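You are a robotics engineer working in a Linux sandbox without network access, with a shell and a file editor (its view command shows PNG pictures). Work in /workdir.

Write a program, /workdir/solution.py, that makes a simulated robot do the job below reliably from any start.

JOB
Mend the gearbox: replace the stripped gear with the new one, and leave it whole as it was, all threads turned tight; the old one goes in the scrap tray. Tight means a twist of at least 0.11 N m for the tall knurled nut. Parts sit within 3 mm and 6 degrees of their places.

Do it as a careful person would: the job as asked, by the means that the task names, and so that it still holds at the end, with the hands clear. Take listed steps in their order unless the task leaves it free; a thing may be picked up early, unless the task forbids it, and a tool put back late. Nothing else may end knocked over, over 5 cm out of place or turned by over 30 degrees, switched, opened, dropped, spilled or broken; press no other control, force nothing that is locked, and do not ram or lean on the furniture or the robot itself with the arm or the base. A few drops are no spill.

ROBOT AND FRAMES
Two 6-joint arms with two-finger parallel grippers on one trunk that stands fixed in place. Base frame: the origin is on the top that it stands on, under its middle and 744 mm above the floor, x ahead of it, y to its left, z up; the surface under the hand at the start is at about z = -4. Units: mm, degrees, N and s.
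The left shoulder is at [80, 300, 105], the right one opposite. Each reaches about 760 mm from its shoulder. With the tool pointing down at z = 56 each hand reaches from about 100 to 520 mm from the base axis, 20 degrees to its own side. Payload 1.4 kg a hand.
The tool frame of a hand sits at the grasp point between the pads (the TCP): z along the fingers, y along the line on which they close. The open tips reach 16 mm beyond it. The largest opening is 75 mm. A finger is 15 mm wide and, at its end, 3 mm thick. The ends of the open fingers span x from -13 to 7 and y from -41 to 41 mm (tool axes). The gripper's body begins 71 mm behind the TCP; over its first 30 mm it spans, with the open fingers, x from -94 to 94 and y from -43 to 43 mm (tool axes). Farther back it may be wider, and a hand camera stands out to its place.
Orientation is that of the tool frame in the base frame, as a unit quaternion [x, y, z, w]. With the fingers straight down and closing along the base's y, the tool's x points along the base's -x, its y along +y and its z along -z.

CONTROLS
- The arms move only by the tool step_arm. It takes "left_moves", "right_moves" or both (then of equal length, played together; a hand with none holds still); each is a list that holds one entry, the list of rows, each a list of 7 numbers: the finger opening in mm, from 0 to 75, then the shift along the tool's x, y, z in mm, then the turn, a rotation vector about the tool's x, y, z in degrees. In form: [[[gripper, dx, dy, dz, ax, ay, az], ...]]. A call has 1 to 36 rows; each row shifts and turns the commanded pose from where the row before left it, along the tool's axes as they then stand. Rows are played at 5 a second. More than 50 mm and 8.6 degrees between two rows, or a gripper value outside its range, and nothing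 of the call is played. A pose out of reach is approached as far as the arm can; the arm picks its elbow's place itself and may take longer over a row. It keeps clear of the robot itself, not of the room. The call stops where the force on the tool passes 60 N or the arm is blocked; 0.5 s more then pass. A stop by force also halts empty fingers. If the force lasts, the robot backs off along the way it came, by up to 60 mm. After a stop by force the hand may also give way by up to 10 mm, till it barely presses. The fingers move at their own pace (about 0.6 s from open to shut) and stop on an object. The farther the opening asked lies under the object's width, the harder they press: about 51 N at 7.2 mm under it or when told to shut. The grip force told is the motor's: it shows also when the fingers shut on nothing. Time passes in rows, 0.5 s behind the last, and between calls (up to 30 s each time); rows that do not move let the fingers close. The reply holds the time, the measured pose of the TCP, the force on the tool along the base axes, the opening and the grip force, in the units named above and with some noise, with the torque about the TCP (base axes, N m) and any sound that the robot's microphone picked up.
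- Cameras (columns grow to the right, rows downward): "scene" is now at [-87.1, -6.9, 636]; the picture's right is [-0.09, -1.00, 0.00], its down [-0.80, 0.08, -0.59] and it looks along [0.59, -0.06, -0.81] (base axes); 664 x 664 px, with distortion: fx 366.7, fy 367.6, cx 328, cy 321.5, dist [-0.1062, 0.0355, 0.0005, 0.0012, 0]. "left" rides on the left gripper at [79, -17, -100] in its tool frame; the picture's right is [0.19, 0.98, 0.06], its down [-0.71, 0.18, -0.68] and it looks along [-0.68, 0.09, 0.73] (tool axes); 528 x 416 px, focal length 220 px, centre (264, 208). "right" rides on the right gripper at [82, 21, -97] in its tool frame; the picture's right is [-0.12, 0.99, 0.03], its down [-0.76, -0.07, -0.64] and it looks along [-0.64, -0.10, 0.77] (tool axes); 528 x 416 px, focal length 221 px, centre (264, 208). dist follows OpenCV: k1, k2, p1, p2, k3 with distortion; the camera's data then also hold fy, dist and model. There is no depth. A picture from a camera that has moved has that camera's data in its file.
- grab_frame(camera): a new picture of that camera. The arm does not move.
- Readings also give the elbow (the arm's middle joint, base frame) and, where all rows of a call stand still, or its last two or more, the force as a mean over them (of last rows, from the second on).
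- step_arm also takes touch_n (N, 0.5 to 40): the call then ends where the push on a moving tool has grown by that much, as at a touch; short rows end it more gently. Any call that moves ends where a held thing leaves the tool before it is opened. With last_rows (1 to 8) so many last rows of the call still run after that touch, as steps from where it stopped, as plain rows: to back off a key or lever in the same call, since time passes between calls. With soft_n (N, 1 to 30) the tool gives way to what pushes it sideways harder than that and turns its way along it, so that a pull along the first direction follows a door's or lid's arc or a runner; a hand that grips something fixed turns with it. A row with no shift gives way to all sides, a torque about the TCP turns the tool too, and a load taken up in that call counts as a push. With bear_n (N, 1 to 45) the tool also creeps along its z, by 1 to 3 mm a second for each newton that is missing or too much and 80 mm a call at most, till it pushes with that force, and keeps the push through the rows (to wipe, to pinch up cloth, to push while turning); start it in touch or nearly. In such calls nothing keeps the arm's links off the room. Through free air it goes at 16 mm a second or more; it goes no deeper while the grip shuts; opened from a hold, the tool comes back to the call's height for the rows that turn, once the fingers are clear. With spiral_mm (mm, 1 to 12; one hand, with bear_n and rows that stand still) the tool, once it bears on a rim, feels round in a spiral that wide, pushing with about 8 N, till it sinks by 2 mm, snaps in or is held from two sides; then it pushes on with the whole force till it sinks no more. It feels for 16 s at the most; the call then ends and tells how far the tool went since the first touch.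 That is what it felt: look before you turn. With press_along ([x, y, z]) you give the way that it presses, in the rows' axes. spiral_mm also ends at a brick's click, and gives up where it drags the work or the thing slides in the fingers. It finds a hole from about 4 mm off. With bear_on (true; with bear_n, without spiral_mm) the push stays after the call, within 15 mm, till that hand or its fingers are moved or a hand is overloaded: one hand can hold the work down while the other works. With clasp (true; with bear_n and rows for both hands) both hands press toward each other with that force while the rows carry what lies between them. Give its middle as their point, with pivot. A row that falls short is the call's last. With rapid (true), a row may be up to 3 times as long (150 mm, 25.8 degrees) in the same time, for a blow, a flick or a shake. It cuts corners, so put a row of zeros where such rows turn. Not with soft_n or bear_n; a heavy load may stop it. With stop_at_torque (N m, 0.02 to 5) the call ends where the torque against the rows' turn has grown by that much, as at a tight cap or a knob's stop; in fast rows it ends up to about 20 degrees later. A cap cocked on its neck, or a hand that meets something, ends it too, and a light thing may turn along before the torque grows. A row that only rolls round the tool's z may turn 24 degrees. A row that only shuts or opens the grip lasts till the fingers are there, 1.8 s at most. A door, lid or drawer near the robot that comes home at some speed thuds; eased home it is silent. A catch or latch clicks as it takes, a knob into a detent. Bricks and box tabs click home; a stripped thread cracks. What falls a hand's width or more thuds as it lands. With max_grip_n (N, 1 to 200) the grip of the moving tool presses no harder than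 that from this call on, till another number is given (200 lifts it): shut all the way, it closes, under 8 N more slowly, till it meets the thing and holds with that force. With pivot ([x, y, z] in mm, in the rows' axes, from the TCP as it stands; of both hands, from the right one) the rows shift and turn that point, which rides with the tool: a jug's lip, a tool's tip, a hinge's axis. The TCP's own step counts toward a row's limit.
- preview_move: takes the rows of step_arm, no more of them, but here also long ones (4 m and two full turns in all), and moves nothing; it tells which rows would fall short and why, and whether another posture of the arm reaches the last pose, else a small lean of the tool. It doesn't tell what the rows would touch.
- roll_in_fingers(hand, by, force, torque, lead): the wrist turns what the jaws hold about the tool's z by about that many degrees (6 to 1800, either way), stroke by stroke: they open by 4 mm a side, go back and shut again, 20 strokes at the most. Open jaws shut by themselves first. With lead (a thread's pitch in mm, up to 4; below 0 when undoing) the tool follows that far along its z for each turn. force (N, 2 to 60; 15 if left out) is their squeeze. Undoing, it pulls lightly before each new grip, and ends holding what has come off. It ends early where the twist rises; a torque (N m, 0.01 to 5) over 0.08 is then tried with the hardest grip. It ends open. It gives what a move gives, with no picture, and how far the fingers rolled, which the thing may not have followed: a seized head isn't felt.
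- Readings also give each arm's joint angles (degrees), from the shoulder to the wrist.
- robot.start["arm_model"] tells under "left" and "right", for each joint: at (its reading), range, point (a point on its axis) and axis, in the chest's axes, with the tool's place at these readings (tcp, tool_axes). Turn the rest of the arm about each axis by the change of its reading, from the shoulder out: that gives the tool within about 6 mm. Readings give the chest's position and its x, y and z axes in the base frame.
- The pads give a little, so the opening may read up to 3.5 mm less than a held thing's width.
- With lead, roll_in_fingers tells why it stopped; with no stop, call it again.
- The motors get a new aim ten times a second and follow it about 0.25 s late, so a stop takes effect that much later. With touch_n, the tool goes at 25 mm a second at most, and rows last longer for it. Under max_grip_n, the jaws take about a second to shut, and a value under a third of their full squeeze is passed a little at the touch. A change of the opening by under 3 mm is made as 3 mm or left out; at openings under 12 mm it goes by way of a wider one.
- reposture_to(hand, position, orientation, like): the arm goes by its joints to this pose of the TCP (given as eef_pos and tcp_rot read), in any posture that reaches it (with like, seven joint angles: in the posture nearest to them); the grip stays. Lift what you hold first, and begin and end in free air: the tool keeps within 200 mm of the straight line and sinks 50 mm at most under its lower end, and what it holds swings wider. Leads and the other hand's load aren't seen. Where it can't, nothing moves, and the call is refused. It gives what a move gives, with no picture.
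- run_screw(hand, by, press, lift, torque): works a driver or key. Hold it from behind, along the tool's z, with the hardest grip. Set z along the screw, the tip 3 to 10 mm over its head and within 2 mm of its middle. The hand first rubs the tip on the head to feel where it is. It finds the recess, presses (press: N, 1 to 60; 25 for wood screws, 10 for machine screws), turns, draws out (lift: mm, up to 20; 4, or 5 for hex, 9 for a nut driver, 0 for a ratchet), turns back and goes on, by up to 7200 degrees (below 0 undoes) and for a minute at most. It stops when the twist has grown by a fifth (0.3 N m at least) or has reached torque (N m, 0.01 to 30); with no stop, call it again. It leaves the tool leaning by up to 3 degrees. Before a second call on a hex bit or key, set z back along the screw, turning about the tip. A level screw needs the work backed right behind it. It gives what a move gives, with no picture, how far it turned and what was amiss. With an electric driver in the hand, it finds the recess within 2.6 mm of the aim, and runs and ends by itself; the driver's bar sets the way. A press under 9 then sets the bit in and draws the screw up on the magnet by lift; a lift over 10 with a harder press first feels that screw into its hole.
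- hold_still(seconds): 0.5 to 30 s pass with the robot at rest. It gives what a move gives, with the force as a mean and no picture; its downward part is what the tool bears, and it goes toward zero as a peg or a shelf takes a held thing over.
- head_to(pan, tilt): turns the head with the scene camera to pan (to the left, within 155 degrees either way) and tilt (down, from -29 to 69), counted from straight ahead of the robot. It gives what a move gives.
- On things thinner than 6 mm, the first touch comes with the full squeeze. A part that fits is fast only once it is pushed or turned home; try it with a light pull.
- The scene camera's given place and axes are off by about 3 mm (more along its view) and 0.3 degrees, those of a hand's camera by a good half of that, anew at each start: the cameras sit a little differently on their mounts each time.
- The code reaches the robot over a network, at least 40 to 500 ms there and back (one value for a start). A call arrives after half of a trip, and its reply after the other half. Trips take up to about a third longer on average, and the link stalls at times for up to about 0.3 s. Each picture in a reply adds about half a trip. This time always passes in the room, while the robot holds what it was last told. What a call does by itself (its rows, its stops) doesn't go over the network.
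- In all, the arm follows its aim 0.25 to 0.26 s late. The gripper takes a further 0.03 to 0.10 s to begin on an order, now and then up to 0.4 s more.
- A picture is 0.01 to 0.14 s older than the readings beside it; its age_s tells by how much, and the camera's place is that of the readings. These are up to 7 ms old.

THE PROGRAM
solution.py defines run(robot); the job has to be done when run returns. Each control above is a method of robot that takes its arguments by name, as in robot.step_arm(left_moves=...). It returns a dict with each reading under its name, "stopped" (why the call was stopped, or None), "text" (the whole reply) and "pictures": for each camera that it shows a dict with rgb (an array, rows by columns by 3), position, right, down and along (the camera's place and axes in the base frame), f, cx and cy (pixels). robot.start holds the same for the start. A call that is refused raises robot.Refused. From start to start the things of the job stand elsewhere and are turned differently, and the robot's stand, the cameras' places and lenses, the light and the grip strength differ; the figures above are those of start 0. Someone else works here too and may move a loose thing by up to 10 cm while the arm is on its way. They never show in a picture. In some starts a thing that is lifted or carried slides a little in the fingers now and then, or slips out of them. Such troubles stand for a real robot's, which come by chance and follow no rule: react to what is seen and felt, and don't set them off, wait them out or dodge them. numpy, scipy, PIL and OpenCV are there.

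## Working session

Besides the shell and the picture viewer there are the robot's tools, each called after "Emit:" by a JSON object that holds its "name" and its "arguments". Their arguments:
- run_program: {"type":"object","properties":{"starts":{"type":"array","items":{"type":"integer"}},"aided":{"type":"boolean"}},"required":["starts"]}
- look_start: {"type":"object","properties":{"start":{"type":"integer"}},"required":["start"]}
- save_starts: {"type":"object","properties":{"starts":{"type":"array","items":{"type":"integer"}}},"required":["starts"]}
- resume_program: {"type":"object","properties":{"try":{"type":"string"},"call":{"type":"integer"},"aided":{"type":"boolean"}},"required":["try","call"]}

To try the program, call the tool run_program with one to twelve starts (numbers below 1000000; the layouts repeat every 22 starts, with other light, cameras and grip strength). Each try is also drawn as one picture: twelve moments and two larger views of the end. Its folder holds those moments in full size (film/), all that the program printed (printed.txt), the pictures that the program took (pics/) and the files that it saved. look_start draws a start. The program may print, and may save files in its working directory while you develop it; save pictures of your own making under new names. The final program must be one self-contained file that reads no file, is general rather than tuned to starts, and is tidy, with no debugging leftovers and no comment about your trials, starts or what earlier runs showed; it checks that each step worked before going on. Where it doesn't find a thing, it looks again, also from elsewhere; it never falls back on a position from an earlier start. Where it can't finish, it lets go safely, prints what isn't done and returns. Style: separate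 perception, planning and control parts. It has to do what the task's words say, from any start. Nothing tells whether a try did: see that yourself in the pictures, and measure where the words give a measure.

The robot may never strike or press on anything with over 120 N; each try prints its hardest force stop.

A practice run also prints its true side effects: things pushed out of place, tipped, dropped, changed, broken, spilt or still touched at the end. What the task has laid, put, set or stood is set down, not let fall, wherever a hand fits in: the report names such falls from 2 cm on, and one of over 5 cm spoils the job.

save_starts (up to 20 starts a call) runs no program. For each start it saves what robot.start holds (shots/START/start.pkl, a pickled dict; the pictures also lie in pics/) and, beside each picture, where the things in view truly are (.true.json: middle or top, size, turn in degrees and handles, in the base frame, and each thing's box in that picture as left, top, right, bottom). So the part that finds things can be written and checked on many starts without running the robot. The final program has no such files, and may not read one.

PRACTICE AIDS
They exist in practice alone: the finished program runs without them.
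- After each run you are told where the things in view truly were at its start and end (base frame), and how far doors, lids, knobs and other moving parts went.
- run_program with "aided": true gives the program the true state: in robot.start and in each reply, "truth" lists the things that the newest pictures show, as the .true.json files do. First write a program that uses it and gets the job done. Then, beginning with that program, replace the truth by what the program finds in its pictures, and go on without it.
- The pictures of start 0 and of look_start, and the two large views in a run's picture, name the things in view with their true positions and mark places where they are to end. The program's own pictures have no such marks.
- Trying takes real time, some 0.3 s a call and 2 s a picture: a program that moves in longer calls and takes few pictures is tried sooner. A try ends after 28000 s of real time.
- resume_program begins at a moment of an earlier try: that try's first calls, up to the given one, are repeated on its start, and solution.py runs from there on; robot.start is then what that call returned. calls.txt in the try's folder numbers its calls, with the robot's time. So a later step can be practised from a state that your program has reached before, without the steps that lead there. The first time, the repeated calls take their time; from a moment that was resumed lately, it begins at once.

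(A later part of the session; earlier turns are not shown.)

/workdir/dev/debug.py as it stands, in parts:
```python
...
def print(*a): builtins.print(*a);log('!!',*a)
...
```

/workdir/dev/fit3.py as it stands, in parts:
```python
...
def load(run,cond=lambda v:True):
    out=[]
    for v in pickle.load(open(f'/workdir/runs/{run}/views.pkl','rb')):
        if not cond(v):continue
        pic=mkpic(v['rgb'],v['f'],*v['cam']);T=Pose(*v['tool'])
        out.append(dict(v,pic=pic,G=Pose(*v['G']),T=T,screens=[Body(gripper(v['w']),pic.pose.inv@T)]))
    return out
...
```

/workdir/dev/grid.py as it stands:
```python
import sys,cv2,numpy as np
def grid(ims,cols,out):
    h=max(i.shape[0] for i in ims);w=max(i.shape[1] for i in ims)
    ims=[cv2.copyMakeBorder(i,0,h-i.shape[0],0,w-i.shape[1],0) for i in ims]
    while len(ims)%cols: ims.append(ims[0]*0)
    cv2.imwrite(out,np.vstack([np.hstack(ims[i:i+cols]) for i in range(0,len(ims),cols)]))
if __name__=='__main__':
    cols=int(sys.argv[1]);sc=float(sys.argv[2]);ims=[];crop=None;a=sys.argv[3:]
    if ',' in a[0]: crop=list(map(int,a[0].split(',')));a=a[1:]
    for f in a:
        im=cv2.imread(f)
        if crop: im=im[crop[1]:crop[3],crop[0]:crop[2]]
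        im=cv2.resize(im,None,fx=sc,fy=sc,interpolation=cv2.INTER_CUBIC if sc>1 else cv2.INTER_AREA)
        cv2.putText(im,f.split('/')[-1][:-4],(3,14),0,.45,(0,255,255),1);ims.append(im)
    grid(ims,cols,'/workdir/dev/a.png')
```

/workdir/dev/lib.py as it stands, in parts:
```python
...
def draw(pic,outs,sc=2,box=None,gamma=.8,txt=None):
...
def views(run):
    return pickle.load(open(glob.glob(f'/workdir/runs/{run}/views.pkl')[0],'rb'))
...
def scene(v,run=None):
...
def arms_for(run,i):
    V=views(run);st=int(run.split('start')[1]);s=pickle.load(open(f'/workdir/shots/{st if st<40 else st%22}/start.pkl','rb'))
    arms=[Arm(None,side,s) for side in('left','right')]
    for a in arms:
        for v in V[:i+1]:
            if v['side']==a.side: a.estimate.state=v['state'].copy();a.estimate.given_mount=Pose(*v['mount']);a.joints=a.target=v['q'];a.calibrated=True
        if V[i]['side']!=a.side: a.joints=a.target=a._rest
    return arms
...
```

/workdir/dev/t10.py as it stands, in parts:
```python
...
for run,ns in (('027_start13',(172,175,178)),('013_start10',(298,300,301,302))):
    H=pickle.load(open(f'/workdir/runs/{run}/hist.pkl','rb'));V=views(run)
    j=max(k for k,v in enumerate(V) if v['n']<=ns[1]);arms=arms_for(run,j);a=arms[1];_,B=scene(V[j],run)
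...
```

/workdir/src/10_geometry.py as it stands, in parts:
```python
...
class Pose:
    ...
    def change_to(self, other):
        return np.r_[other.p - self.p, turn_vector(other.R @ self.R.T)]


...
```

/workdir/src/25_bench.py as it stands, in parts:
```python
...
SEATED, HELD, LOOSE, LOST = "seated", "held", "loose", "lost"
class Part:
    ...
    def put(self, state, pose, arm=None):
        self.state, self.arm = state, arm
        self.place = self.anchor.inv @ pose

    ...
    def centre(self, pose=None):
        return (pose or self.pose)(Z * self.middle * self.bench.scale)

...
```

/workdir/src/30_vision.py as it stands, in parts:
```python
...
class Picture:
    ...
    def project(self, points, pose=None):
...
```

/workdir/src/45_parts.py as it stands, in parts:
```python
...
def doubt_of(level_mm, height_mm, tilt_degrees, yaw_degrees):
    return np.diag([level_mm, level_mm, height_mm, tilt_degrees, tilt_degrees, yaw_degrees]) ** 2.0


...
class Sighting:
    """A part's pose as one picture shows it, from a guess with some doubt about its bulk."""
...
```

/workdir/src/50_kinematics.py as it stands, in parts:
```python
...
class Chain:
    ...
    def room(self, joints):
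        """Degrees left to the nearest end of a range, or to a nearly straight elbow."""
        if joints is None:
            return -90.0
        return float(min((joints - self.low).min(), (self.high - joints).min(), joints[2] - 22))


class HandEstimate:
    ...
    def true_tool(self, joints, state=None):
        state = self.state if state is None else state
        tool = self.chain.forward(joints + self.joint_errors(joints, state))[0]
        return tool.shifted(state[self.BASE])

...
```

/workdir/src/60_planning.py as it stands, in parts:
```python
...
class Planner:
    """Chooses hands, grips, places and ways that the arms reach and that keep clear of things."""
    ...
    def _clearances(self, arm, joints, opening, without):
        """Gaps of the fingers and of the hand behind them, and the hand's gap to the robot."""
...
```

```bash
cd /workdir/dev && python - <<'E'
from lib import *
run='028_start19';V=views(run)
ims=[]
for v in V:
    if 431<v['n']<=442 or 625<v['n']<=636 or 716<v['n']<=727:
        pic,B=scene(v);P=B.nuts[1]
        im=pic.rgb[...,::-1].copy()
        u=pic.project(np.array([[189.9,307.5,1.5]]))[0]
        cv2.circle(im,(int(u[0]),int(u[1])),30,(0,255,255),1);cv2.putText(im,str(v['n']),(5,15),0,.5,(0,255,255))
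        ims.append(im)
grid(ims,3,'a.png')
E
```

```text
(no output)
```

View /workdir/dev/a.png

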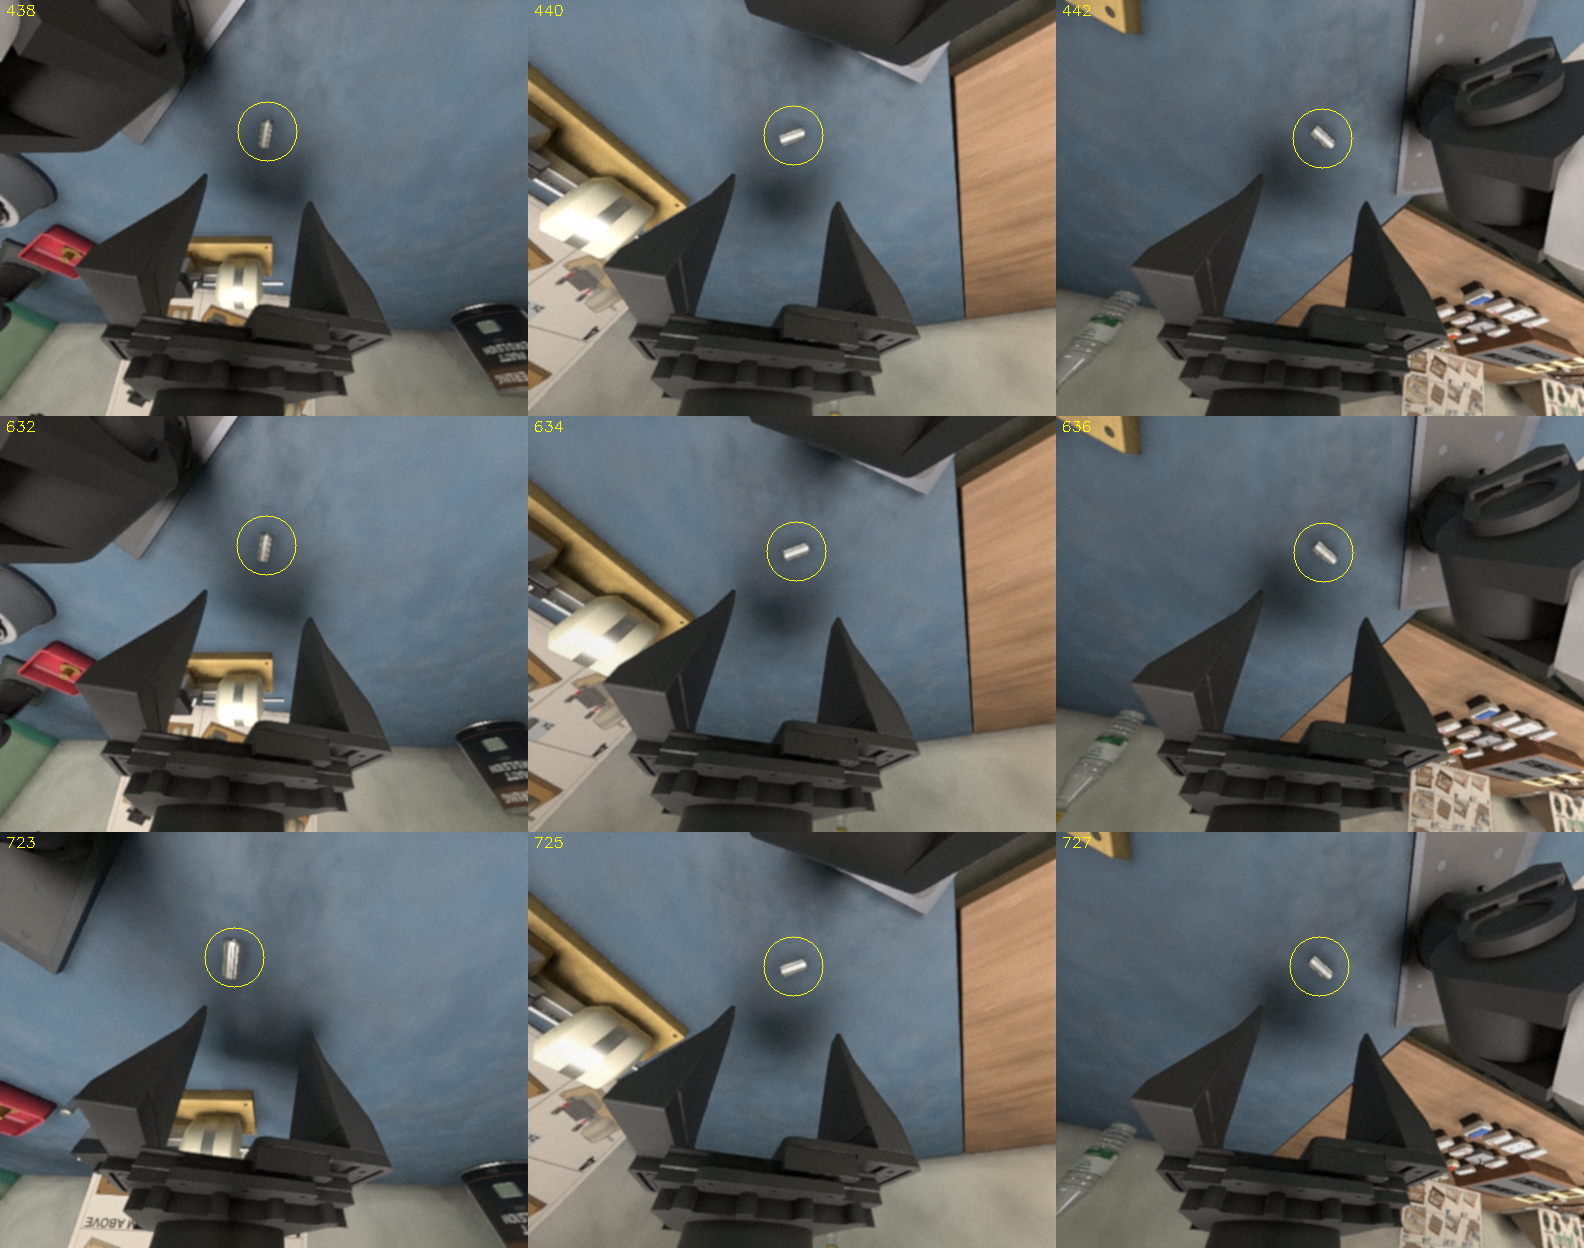

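```bash
cd /workdir/dev && cat > t16.py <<'E'
from lib import *
run='028_start19';V=views(run)
ims=[]
P0=[scene(v)[1].nuts[1].pose for v in V if v['n']==665][0]
for v in V:
    if 431<v['n']<=442 or 640<v['n']<=665:
        pic,B=scene(v,run);P=B.nuts[1];P.put(LOST,P0)
        s=Sighting(pic,P,P0,doubt_of(3,2,2,8))
        u=pic.project(P.centre(s.pose)[None])[0].astype(int)
        ims.append(draw(pic,[s.outline],8,(u[0]-28,u[1]-28,u[0]+28,u[1]+28),1,f"{v['n']} {s.agreement:.2f} {len(s.outline)} {np.round(P.centre(s.pose)-P.centre(P0),1)}"))
grid(ims,3,'a.png')
E
python t16.py; sed -n 1,175p ../src/30_vision.py
```

```text
# =====================================================================================
# Perception: cameras and edges
# =====================================================================================


class Picture:
    """A picture with its lens and the pose of its camera."""

    def __init__(self, data):
        self.rgb = np.ascontiguousarray(data["rgb"], np.uint8)
        self.tone = np.sqrt(self.rgb.astype(np.float32) + 8) * 20
        self.size = np.array(self.rgb.shape[1::-1])
        self.focal = np.array([data["f"], data.get("fy", data["f"])], float)
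        self.centre = np.array([data["cx"], data["cy"]], float) - 0.5
        self.dist = np.array(data.get("dist", np.zeros(5)), float)
        axes = np.array([data["right"], data["down"], data["along"]], float).T
        self.pose = Pose(Rotation.from_matrix(axes).as_matrix(), data["position"])
        self.hands = []  # bodies of the robot that may be in the way
        self._edge_maps = None

    def project(self, points, pose=None):
        pose = pose or self.pose
        local = (np.asarray(points, float) - pose.p) @ pose.R
        xy = local[..., :2] / np.maximum(local[..., 2:], 1e-3)
        if self.dist.any():
            k1, k2, p1, p2, k3 = self.dist
            x, y = np.moveaxis(np.clip(xy, -3, 3), -1, 0)
            r2 = x * x + y * y
            gain = 1 + r2 * (k1 + r2 * (k2 + r2 * k3))
            xy = np.stack([x * gain + 2 * p1 * x * y + p2 * (r2 + 2 * x * x),
                           y * gain + 2 * p2 * x * y + p1 * (r2 + 2 * y * y)], -1)
        return xy * self.focal + self.centre

    def rays(self, pixels):
        xy = (np.asarray(pixels, float).reshape(-1, 2) - self.centre) / self.focal
        if self.dist.any():
            xy = cv2.undistortPoints(xy[:, None], np.eye(3), self.dist)[:, 0]
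        return unit(np.c_[xy, np.ones(len(xy))] @ self.pose.R.T)

    def on_level(self, pixels, height):
        """Where the pixels' rays meet the level plane at that height."""
        rays = self.rays(pixels)
        return self.pose.p + rays * (height - self.pose.p[2]) / np.minimum(rays[:, 2:], -1e-3)

    def shows(self, pixels, border=4):
        return ((pixels >= border) & (pixels <= self.size - 1 - border)).all(-1)

    def sample(self, pixels, image=None):
        """Values of an image of this size (the tone by default) at any array of pixels."""
        image = self.tone if image is None else image
        flat = np.clip(pixels, -1e4, 1e4).astype(np.float32).reshape(-1, 2)
        grid = np.resize(flat, (len(flat) // 1024 + 1, 1024, 2))
        values = cv2.remap(image, grid, None, cv2.INTER_LINEAR, borderMode=cv2.BORDER_REPLICATE)
        tail = image.shape[2:]
        return values.reshape(-1, *tail)[:len(flat)].reshape(pixels.shape[:-1] + tail)

    def edge_distance(self, pixels, across):
        """Pixels from each place to the nearest edge that faces the given way."""
        if self._edge_maps is None:
            self._edge_maps = self._map_edges()
        facing = np.round(np.arctan2(across[..., 1], across[..., 0]) * 12 / np.pi).astype(int) % 12
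        at = np.clip(np.round(pixels), 0, self.size - 1).astype(int)
        return self._edge_maps[facing, at[..., 1], at[..., 0]]

    def _map_edges(self):
        smooth = cv2.GaussianBlur(self.tone, (0, 0), 0.7)
        dx, dy = cv2.Sobel(smooth, cv2.CV_32F, 1, 0), cv2.Sobel(smooth, cv2.CV_32F, 0, 1)
        edges = cv2.Canny(dx.astype(np.int16), dy.astype(np.int16), 22, 45, L2gradient=True) > 0
        facing = np.degrees(np.arctan2(2 * (dx * dy).sum(2), (dx * dx - dy * dy).sum(2))) / 2
        maps = np.array([
            cv2.distanceTransform(np.uint8(~edges | (np.abs(wrap(facing - 15 * k, 180)) > 18)),
                                  cv2.DIST_L2, 3) for k in range(12)])
        maps[:, [0, -1]] = maps[:, :, [0, -1]] = 6
        return np.minimum(maps, 99)


class Outline:
    """The visible edges of some bodies in a picture, and where the picture has them."""

    STEP = 0.5

    def __init__(self, picture, bodies, screens=(), margin=1.5):
        self.picture = picture
        eye = picture.pose.p
        points, tangents = map(np.vstack, zip(*(body.edges(eye) for body in bodies)))
        index = np.flatnonzero(picture.shows(picture.project(points)))
        for body in bodies:
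            index = index[~body.hides(eye, points[index])]
        for body in screens:
            index = index[~body.hides(eye, points[index], margin)]
        self.index, self.points = index, points[index]
        self.pixels = picture.project(self.points)
        self.along = unit(picture.project(self.points + 0.1 * tangents[index]) - self.pixels)
        self.across = self.along[:, ::-1] * [1, -1]
        self.found = self.pixels
        self.weight = np.zeros(len(index))

    def __len__(self):
        return len(self.index)

    def strength(self, reach):
        """Offsets across the edges, and how strong an edge of that direction lies at each."""
        offsets = np.arange(-reach - 1, reach + 1.01, self.STEP)
        line = self.pixels[:, None] + offsets[:, None] * self.across[:, None]
        lanes = [self.picture.sample(line + side * self.along[:, None]) for side in (-1, 0, 1)]
        tone = sum(lanes) / 3
        rise = np.linalg.norm(tone[:, 2:] - tone[:, :-2], axis=2)
        drift = np.linalg.norm(lanes[2] - lanes[0], axis=2)[:, 1:-1] / 2
        return offsets[1:-1], rise, rise > 1.5 * drift

    def match(self, reach):
        """Find the likeliest edge within reach (pixels) of each point."""
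        if not len(self):
            return self
        offsets, rise, aligned = self.strength(reach)
        before, here, after = rise[:, :-2], rise[:, 1:-1], rise[:, 2:]
        strongest_near = ndimage.maximum_filter1d(rise, 9, axis=1)[:, 1:-1]
        peak = (here >= before) & (here > after) & (here > 6) & aligned[:, 1:-1]
        peak &= here > 0.35 * strongest_near
        merit = peak * here / (here + 25) * np.exp(-(offsets[1:-1] / reach) ** 2)
        best = np.arange(len(self)), merit.argmax(1)
        curve = np.minimum(before[best] - 2 * here[best] + after[best], -1e-6)
        fine = np.clip(0.5 * (before[best] - after[best]) / curve, -1, 1) * self.STEP
        self.found = self.pixels + (offsets[1:-1][best[1]] + fine)[:, None] * self.across
        self.weight = peak[best] * here[best] / (here[best] + 15)
        return self

    def misfit(self, pixels):
        """How far across its edge each of these pixels lies from what was found."""
        return ((pixels - self.found) * self.across).sum(-1)

    def agreement(self, within=0.8):
        """Share of the points that lie on an edge of the picture."""
        good = (self.weight > 0) & (np.abs(self.misfit(self.pixels)) < within)
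        return float(good.mean()) if len(self) else 0.0


def seek(outline, pivot, spread, count):
    """Random search for the small rigid motion that lays an outline on the picture's edges.

    The motion is a shift and a turn about the pivot; spread times a unit normal vector is a
    likely one."""
    picture, rng = outline.picture, np.random.default_rng(len(outline))
    pick = rng.permutation(len(outline))[:220]
    arms, across = outline.points[pick] - pivot, outline.across[pick]

    def pixels(draws):
        motion = draws @ spread.T
        turns = Rotation.from_rotvec(motion[:, 3:], degrees=True).as_matrix()
        return picture.project(arms @ turns.transpose(0, 2, 1) + pivot + motion[:, None, :3])

    size = spread.shape[1]
    slopes = (pixels(np.eye(size) * 0.01) - outline.pixels[pick]).reshape(size, -1) * 100
    power, ways = np.linalg.eigh(slopes @ slopes.T / len(pick))
    draws = rng.normal(size=(count * 2, size))
    draws[0] = 0
    blur = np.clip(np.sqrt(power[-1]) / 3, 2, 8)
    while True:
        score = np.mean(1 / (1 + (picture.edge_distance(pixels(draws), across) / blur) ** 2), 1)
        best = draws[np.argsort(0.002 * (draws ** 2).sum(1) - score)[:count // 30]]
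        if blur < 1.3:
            return spread @ best[0]
        blur *= 0.78
        jitter = ways / np.sqrt(4 + 2 * np.maximum(power, 0) / blur ** 2)
        draws = np.repeat(best, 20, 0)
        draws = np.vstack([best, draws + rng.normal(size=draws.shape) @ jitter.T])


def solve_step(outline, pixels_of, values, prior_pull, prior_weight, softness):
    """One robust Gauss-Newton step on matched edges; also returns the edges' information."""
    misfit = outline.misfit(pixels_of(values))
    slopes = np.array([(outline.misfit(pixels_of(values + 0.01 * way)) - misfit) * 100
                       for way in np.eye(len(values))]).T
    weight = outline.weight / (1 + (misfit / softness) ** 2) ** 2 / max(softness, 0.7) ** 2
    information = slopes.T @ (weight[:, None] * slopes)
```

View /workdir/dev/a.png

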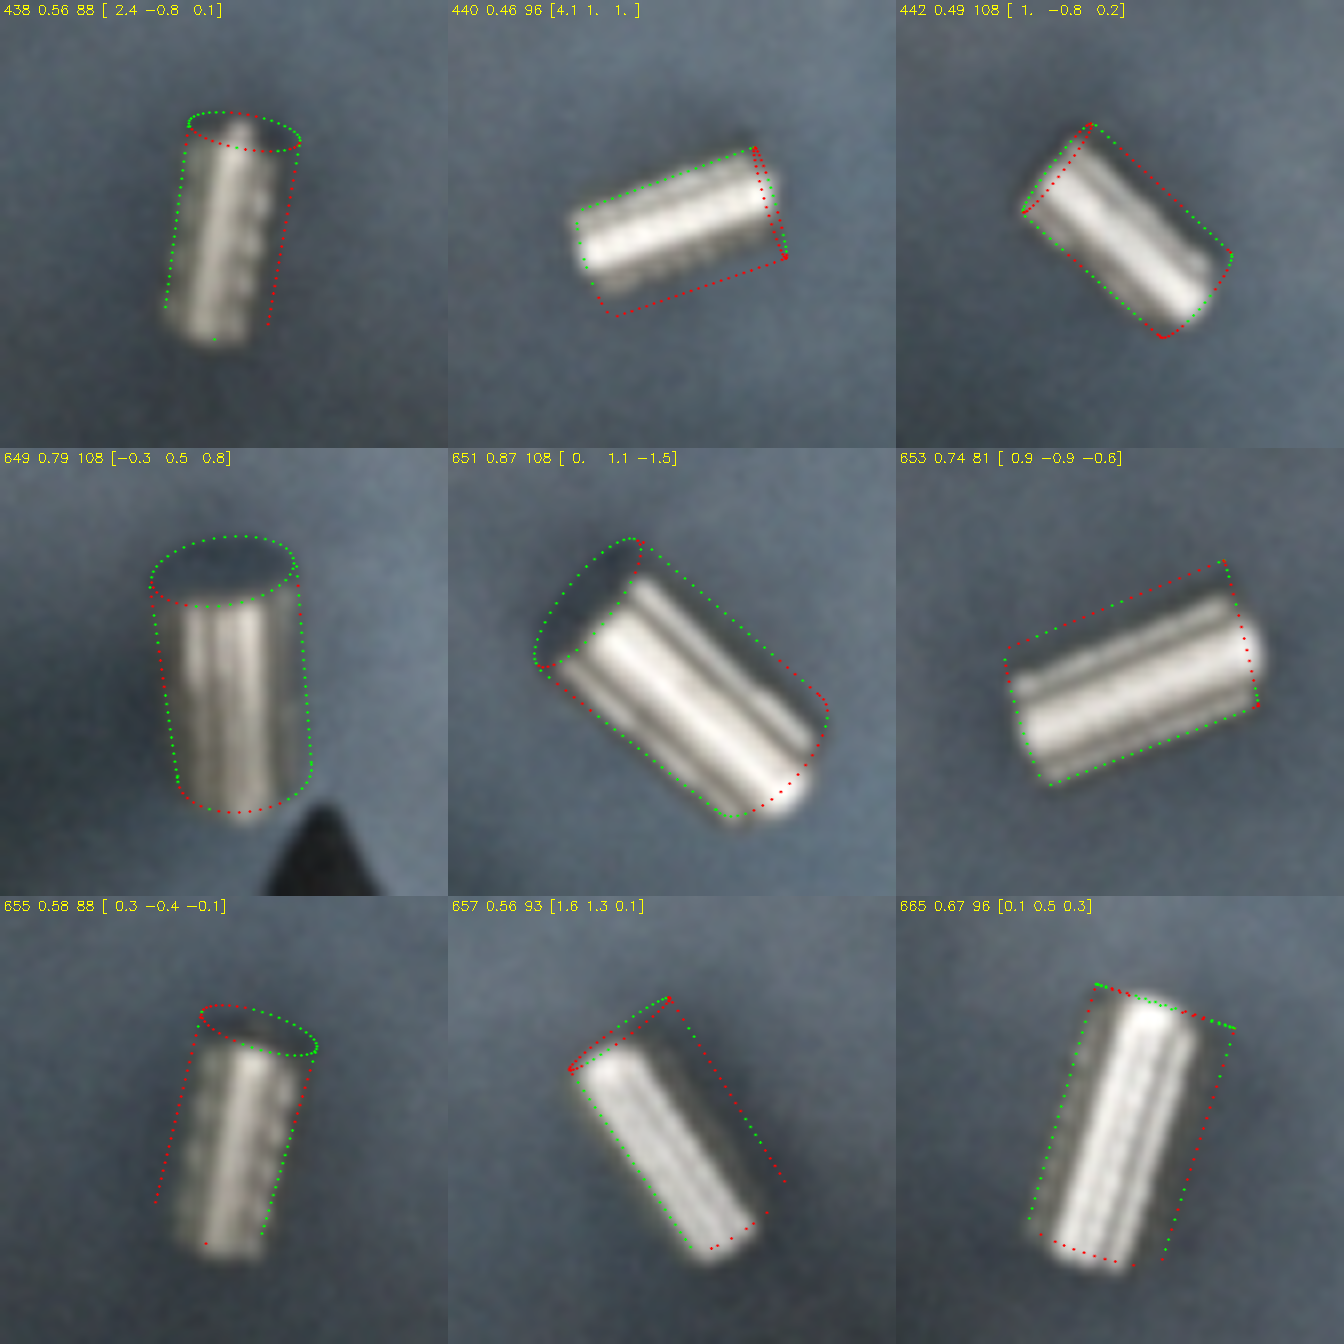

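```bash
cd /workdir && sed -n '664,672p' runs/028_start19/calls.txt | cut -c1-260; sed -n 175,235p src/30_vision.py; sed -n 125,161p src/25_bench.py; cat dev/debug.py | head -70
```

```text
664 938.0 s step_arm
665 938.3 s grab_frame
666 940.1 s step_arm
667 941.7 s step_arm
668 943.5 s step_arm
669 944.6 s step_arm
670 946.4 s step_arm
671 947.6 s step_arm
672 950.9 s step_arm
    information = slopes.T @ (weight[:, None] * slopes)
    step = np.linalg.solve(information + prior_weight, prior_pull - slopes.T @ (weight * misfit))
    return values + step, information


def fit_motion(picture, outline_at, pivot, spread, start=None, reaches=(3, 2.5, 2, 1.5)):
    """Refine the rigid motion of an outline about a pivot; outline_at(motion) draws it afresh.

    Returns the motion, the last outline and the motion's covariance."""
    size = spread.shape[1]
    draw = np.zeros(size) if start is None else np.linalg.lstsq(spread, start, rcond=None)[0]
    information = np.zeros((size, size))
    for reach in reaches:
        outline = outline_at(about(pivot, spread @ draw)).match(reach)
        if len(outline) < 6:
            break
        rest = about(pivot, spread @ draw).inv(outline.points)
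        for _ in range(3):
            draw, information = solve_step(
                outline, lambda d: picture.project(about(pivot, spread @ d)(rest)),
                draw, -draw, np.eye(size), 0.45 * reach)
    covariance = spread @ np.linalg.inv(information + np.eye(size)) @ spread.T
    return spread @ draw, outline_at(about(pivot, spread @ draw)).match(1.5), covariance


def locate(picture, outline_at, pivot, spread, count=900, slack=1.0):
    """Search for an outline's motion, then refine it; returns what fit_motion does.

    With more slack the result leans less on the guess."""
    outline = outline_at(Pose())
    start = seek(outline, pivot, spread, count) if count and len(outline) >= 12 else None
    return fit_motion(picture, outline_at, pivot, spread * slack, start)


def scan(picture, body, attitudes, pivot, places_for, blur, keep):
    """The few poses, well apart, at which a body's edges fall nearest to the picture's.

    Each attitude is tried with the body's pivot at each of places_for(attitude)."""
    found = []
    for attitude in attitudes:
        places = places_for(attitude)
        tiles = np.floor(picture.project(places) / (0.4 * picture.focal)) @ [1, 1000]
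        for tile in np.unique(tiles):
            group = places[tiles == tile]
            middle = group.mean(0)
            outline = Outline(picture, [body.at(Pose(attitude, middle - attitude @ pivot))])
            if len(outline) < 20:
                continue
            pick = np.linspace(0, len(outline) - 1, min(len(outline) // 2, 90)).astype(int)
            pixels = picture.project(group[:, None] + (outline.points[pick] - middle))
            away = picture.edge_distance(pixels, outline.across[pick])
            score = np.mean(1 / (1 + (away / blur) ** 2), 1)
            found += [(score[k], group[k], attitude) for k in np.argsort(-score)[:6]]
    chosen = []
    for _, place, attitude in sorted(found, key=lambda entry: -entry[0]):
        if sum(np.linalg.norm(place - other) < 18 for other, _ in chosen) < 3 and not any(
                attitude is other and np.linalg.norm(place - at) < 18 for at, other in chosen):
            chosen.append((place, attitude))
        if len(chosen) == keep:
            break
    return [Pose(attitude, place - attitude @ pivot) for place, attitude in chosen]
        self.gearbox, self.scale = gearbox, scale
        self.table = gearbox.p[2]
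        self.stand = Body(STAND)
        self.tray = self.floor_plan = None
        self.nuts = [Nut(self, name, (x, 0, RIM + EAR), STUD_TOP)
                     for name, x in (("outer nut", STUD_X), ("inner nut", -STUD_X))]
        self.lid = Lid(self, "lid", (0, 0, RIM), STUD_TOP)
        self.old_gear = StrippedGear(self, "stripped gear", SHAFT_FOOT, SHAFT_TOP)
        self.new_gear = NewGear(self, "new gear", SHAFT_FOOT, SHAFT_TOP)
        self.new_gear.lose()
        self.parts = [*self.nuts, self.lid, self.old_gear, self.new_gear]

    @property
    def frame(self):
        return Body(FRAME, self.gearbox, self.scale)

    def things(self, without=None):
        """Bodies of all that is known to stand on the table, the gearbox's frame first."""
        parts = [part.body() for part in self.parts
                 if part.state in (SEATED, LOOSE) and part is not without]
        return [self.frame, *parts] + ([self.tray] if self.tray else [])

    def has_room_for(self, part, pose):
        """Whether a part can lie so: not inside anything, and high up only on the box itself."""
        centre = part.centre(pose)
        lid = self.lid.body(self.lid.seat)
        on_the_box = lid.distance(np.r_[centre[:2], lid.pose.p[2]]) < 2
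        return ((on_the_box or centre[2] < self.table + BOARD_TOP + 25)
                and min(body.distance(centre) for body in self.things(part) + [self.stand]) > -3)

    def load_of(self, arm):
        return next((part for part in self.parts if part.arm is arm), None)

    def in_tray(self, part):
        below = np.r_[part.centre()[:2], self.table + TRAY_FLOOR / 2]
        return (part.state == LOOSE and self.tray.distance(below) < 0
                and part.body().hull[:, 2].min() < self.table + TRAY_RIM / 2)


# ---------------- debugging layer ----------------
import pickle,time,builtins,traceback
_f=open('log.txt','w');_t0=time.time()
np.set_printoptions(precision=1,suppress=True,linewidth=200)
class D: n=0;truth=None;views=[];bench=None;clock=0;tag='';depth=0;G=None;F=None;link=None;hist=[]
def log(*a): builtins.print('%4d %4.0fs'%(D.n,D.clock),' '*D.depth,*a,file=_f,flush=True)
def print(*a): builtins.print(*a);log('!!',*a)
_call=Link.call
def call(self,name,**k):
    if D.link is None:
        D.link=self;t=self.robot.start.get('truth')
        if t:
            g=lambda n:[x for x in t if x['name']==n]
            l=g('gearbox lid')[0];c=np.mean([x['centre'] for x in [l]+g('tall knurled nut')],0);c[2]=g('scrap tray')[0]['foot_top_z'][0]
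            D.G=upright(c,l['yaw']);log('true scale',l['size'][0]/118)
    r=_call(self,name,**k);D.n+=1;D.clock=r.get('clock',D.clock)
    if r.get('truth'):D.truth=r['truth']
    D.hist.append((D.n,D.tag,[(a.joints,a.target,a.width,a.torque) for a in self.arms]))
    if name=='step_arm':
        for l in r['text'].splitlines():
            if not l.startswith(('left_','right_','clock','chest','head','left joints','right joints')):log('  >',l[:200])
    return r
Link.call=call
def tell(part):
    b=part.bench;h={Nut:NUT_HEIGHT/2,Lid:LID_TOP/2}.get(type(part),GEAR_HEIGHT/2)
    c=b.gearbox.inv(part.pose(Z*h*b.scale));s=f'{part.name} {part.state} {c} tilt {tilt_of(part.pose):.0f}'
    if D.G is not None:
        key={'outer nut':'nut','inner nut':'nut'}.get(part.name,part.name)
        T=[x for x in D.truth or [] if key in x['name'] and 'centre' in x]
        if T:
            x=min(T,key=lambda x:np.linalg.norm(D.G.inv(x['centre'])-c));s+=f" | true-est {D.G.inv(x['centre'])-c} tilt {x.get('tilt')}"
    return s
def wrap_(cls,name,after=None):
    f=getattr(cls,name)
    def g(self,*a,**k):
        parts=[x for x in a if isinstance(x,Part)];t=time.process_time()
        if not after: log(name,*[p.name for p in parts])
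        old=D.tag;D.tag=name+' '+' '.join(p.name for p in parts);D.depth+=1
        try: r=f(self,*a,**k)
        finally: D.depth-=1;D.tag=old
        if after: log(name,after(self,r,*a),'cpu %.1f'%(time.process_time()-t) if time.process_time()-t>1 else '')
        return r
    setattr(cls,name,g)
for n in('take_off','scrap','fit','tighten','park','recover'):wrap_(Mechanic,n)
for n in('take','_stand','unscrew','_let_go'):wrap_(Mechanic,n,lambda s,r,p,*a:tell(p)+f' w {s.arm.width}')
for n in('find','_measure','check_hold'):wrap_(Scout,n,lambda s,r,p,*a:tell(p)+(f' place {p.place.p}' if p.state==HELD else ''))
wrap_(Scout,'confirm',lambda s,r,p,*a:f'{p.name} moved {p.pose.change_to(r)}')
wrap_(Scout,'look_round',lambda s,r,p,*a:f'{p} {len(r)}')
wrap_(Arm,'lower',lambda s,r,*a:'%.1f'%r)
wrap_(Planner,'grasp',lambda s,r,p,*a:r and f'{r[0].side} lean {lean_of(r[1]):.0f} world {lean_of(p.pose@r[1]):.0f} roll {roll_of(r[0],p.pose@r[1]):.0f} at {p.pose.p}')
wrap_(Planner,'parking',lambda s,r,arm,p,g,*a:r and f'{r.p} tilt {tilt_of(r):.0f} roll {roll_of(arm,r@g):.0f}')
wrap_(Planner,'stance',lambda s,r,*a:r and f'{r[0].side} {len(r[1])} lean {lean_of(r[1][0]):.0f}')
_look=Scout.look
def look(self):
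    a=self.arm;q0=a.joints;st0=a.estimate.state.copy();f0=a.fixes;pic=_look(self);T0=a.estimate.true_tool(a.joints,st0);drift=a.chain.forward(q0)[0].change_to(a.chain.forward(a.joints)[0])[:3];b=D.bench=self.bench;P=lambda p:(p.R,p.p)
    log('look',len(D.views),a.side,'fix' if a.fixes>f0 else 'NOFIX',T0.change_to(a.tool),'s %.3f'%b.scale,'drift',drift)
    pic.index=len(D.views)
    D.views.append(dict(rgb=cv2.imencode('.png',pic.rgb)[1],f=pic.focal[0],cam=P(pic.pose),hands=[(P(h.tool),h.width) for h in self.link.arms],side=a.side,G=P(b.gearbox),s=b.scale,n=D.n,truth=D.truth,tag=D.tag,
       parts=[(p.state,P(p.pose)) for p in b.parts],tray=(P(b.tray.pose),b.tray.shapes[0].hull[:8].max(0)[:2]*2),sight=[],q=a.joints,state=a.estimate.state.copy(),fix=a.fixes>f0,hist=len(D.hist),mount=P(a.estimate.given_mount)))
    return pic
Scout.look=look
_si=Sighting.__init__
def si(self,picture,part,guess,doubt,tries=450):
    _si(self,picture,part,guess,doubt,tries)
    if not D.tag.startswith(('find','_measure')):
        log('  sight',part.name,len(self.outline),'%.2f'%self.agreement,self.good,guess.change_to(self.pose))
        D.views[picture.index]['sight'].append((part.name,(guess.R,guess.p),doubt,(self.pose.R,self.pose.p)))
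Sighting.__init__=si
```

```bash
cd /workdir/dev && sed -n '70,$p' debug.py; ls ../runs/028_start19; python - <<'E'
from lib import *
run='028_start19';V=views(run);j=[i for i,v in enumerate(V) if v['n']==665][0]
arms=arms_for(run,j);a=arms[0];pic,B=scene(V[j],run);pl=Planner(B,arms);P=B.nuts[1]
H=pickle.load(open(f'/workdir/runs/{run}/hist.pkl','rb'))
for n,tag,A in H:
    if 663<=n<=670:
        q,t,w,tq=A[0];T=a.estimate.true_tool(q);G=a.estimate.true_tool(t)
        print(n,q,q-t,G.change_to(T),w,pl._clearances(a,t,w,P),'room',a.chain.room(t))
print(a.chain.low,a.chain.high)
E
```

```text
Sighting.__init__=si
_run=run
def run(robot):
    try:_run(robot)
    except Exception: log(traceback.format_exc());raise
    finally:
        log('real %.0f cpu %.0f'%(time.time()-_t0,time.process_time()));pickle.dump(D.views,open('views.pkl','wb'));pickle.dump(D.hist,open('hist.pkl','wb'))
calls.txt
film
film.png
hist.pkl
log.txt
pics
printed.txt
solution.py
views.pkl
663 [ 18.25 -30.66 132.14  72.65  89.49 -81.26] [ 0.25  0.25  0.1  -0.17 -0.06 -0.1 ] [ 0.3  -0.87 -0.96  0.    0.19 -0.35] 74.5 (40.0, 40.0, 14.024070964731166) room 15.181470960462363
664 [ 15.98   3.13 130.6   66.42  93.22 -36.57] [ 0.03 -0.51  0.05  0.14  0.12 -0.02] [-0.07  0.34  1.19  0.01 -0.33 -0.11] 74.5 (np.float64(24.790696613383215), 28.17859690797214, 25.355629901266354) room 21.71288492661938
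665 [ 15.98   3.13 130.6   66.42  93.22 -36.57] [ 0.03 -0.51  0.05  0.14  0.12 -0.02] [-0.07  0.34  1.19  0.01 -0.33 -0.11] 74.5 (np.float64(24.790696613383215), 28.17859690797214, 25.355629901266354) room 21.71288492661938
666 [ 15.8    3.48 130.45  66.44  93.35 -36.2 ] [-0.15 -0.16 -0.1   0.15  0.25  0.34] [ 0.28  0.75  0.96  0.32 -0.23  0.35] 27.5 (np.float64(29.675947126516846), 28.17859690797214, 25.355629901266354) room 21.71288492661938
667 [ 16.05   3.69 134.61  62.07  93.41 -37.41] [-0.29 -0.32 -0.14  0.38 -0.08 -0.08] [-0.1   0.41  1.51 -0.13 -0.04  0.24] 27.5 (np.float64(12.72261977030534), 23.422923296938315, 26.622784838882296) room 26.304944105851845
668 [ 15.93   3.86 136.62  59.74  93.57 -37.71] [ 0.11 -0.75 -0.77  1.28 -0.03 -0.16] [ 1.48 -0.61  4.97 -0.15 -0.19 -0.24] 27.4 (np.float64(1.1160507146398153), 18.790883947507744, 23.910568439418455) room 29.546831368594127
669 [ 15.87   3.8  136.56  59.84  93.59 -37.76] [-0.06 -0.05 -0.05  0.11  0.02 -0.06] [ 0.09  0.18  0.4  -0.01  0.    0.  ] 27.4 (np.float64(6.098438716293561), 21.067454228900754, 24.867886916495678) room 28.264521174561736
670 [ 15.98   0.4  133.48  66.3   93.71 -37.89] [-0.14  0.03  0.02 -0.07  0.14 -0.19] [ 0.37  0.69 -0.19  0.04 -0.02 -0.09] 27.5 (np.float64(31.094247105496706), 36.41141446149417, 21.35977836504759) room 21.627957402972683
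[-148.  -88.    2.  -88.    2. -118.] [173. 118. 175.  88. 178. 118.]
```

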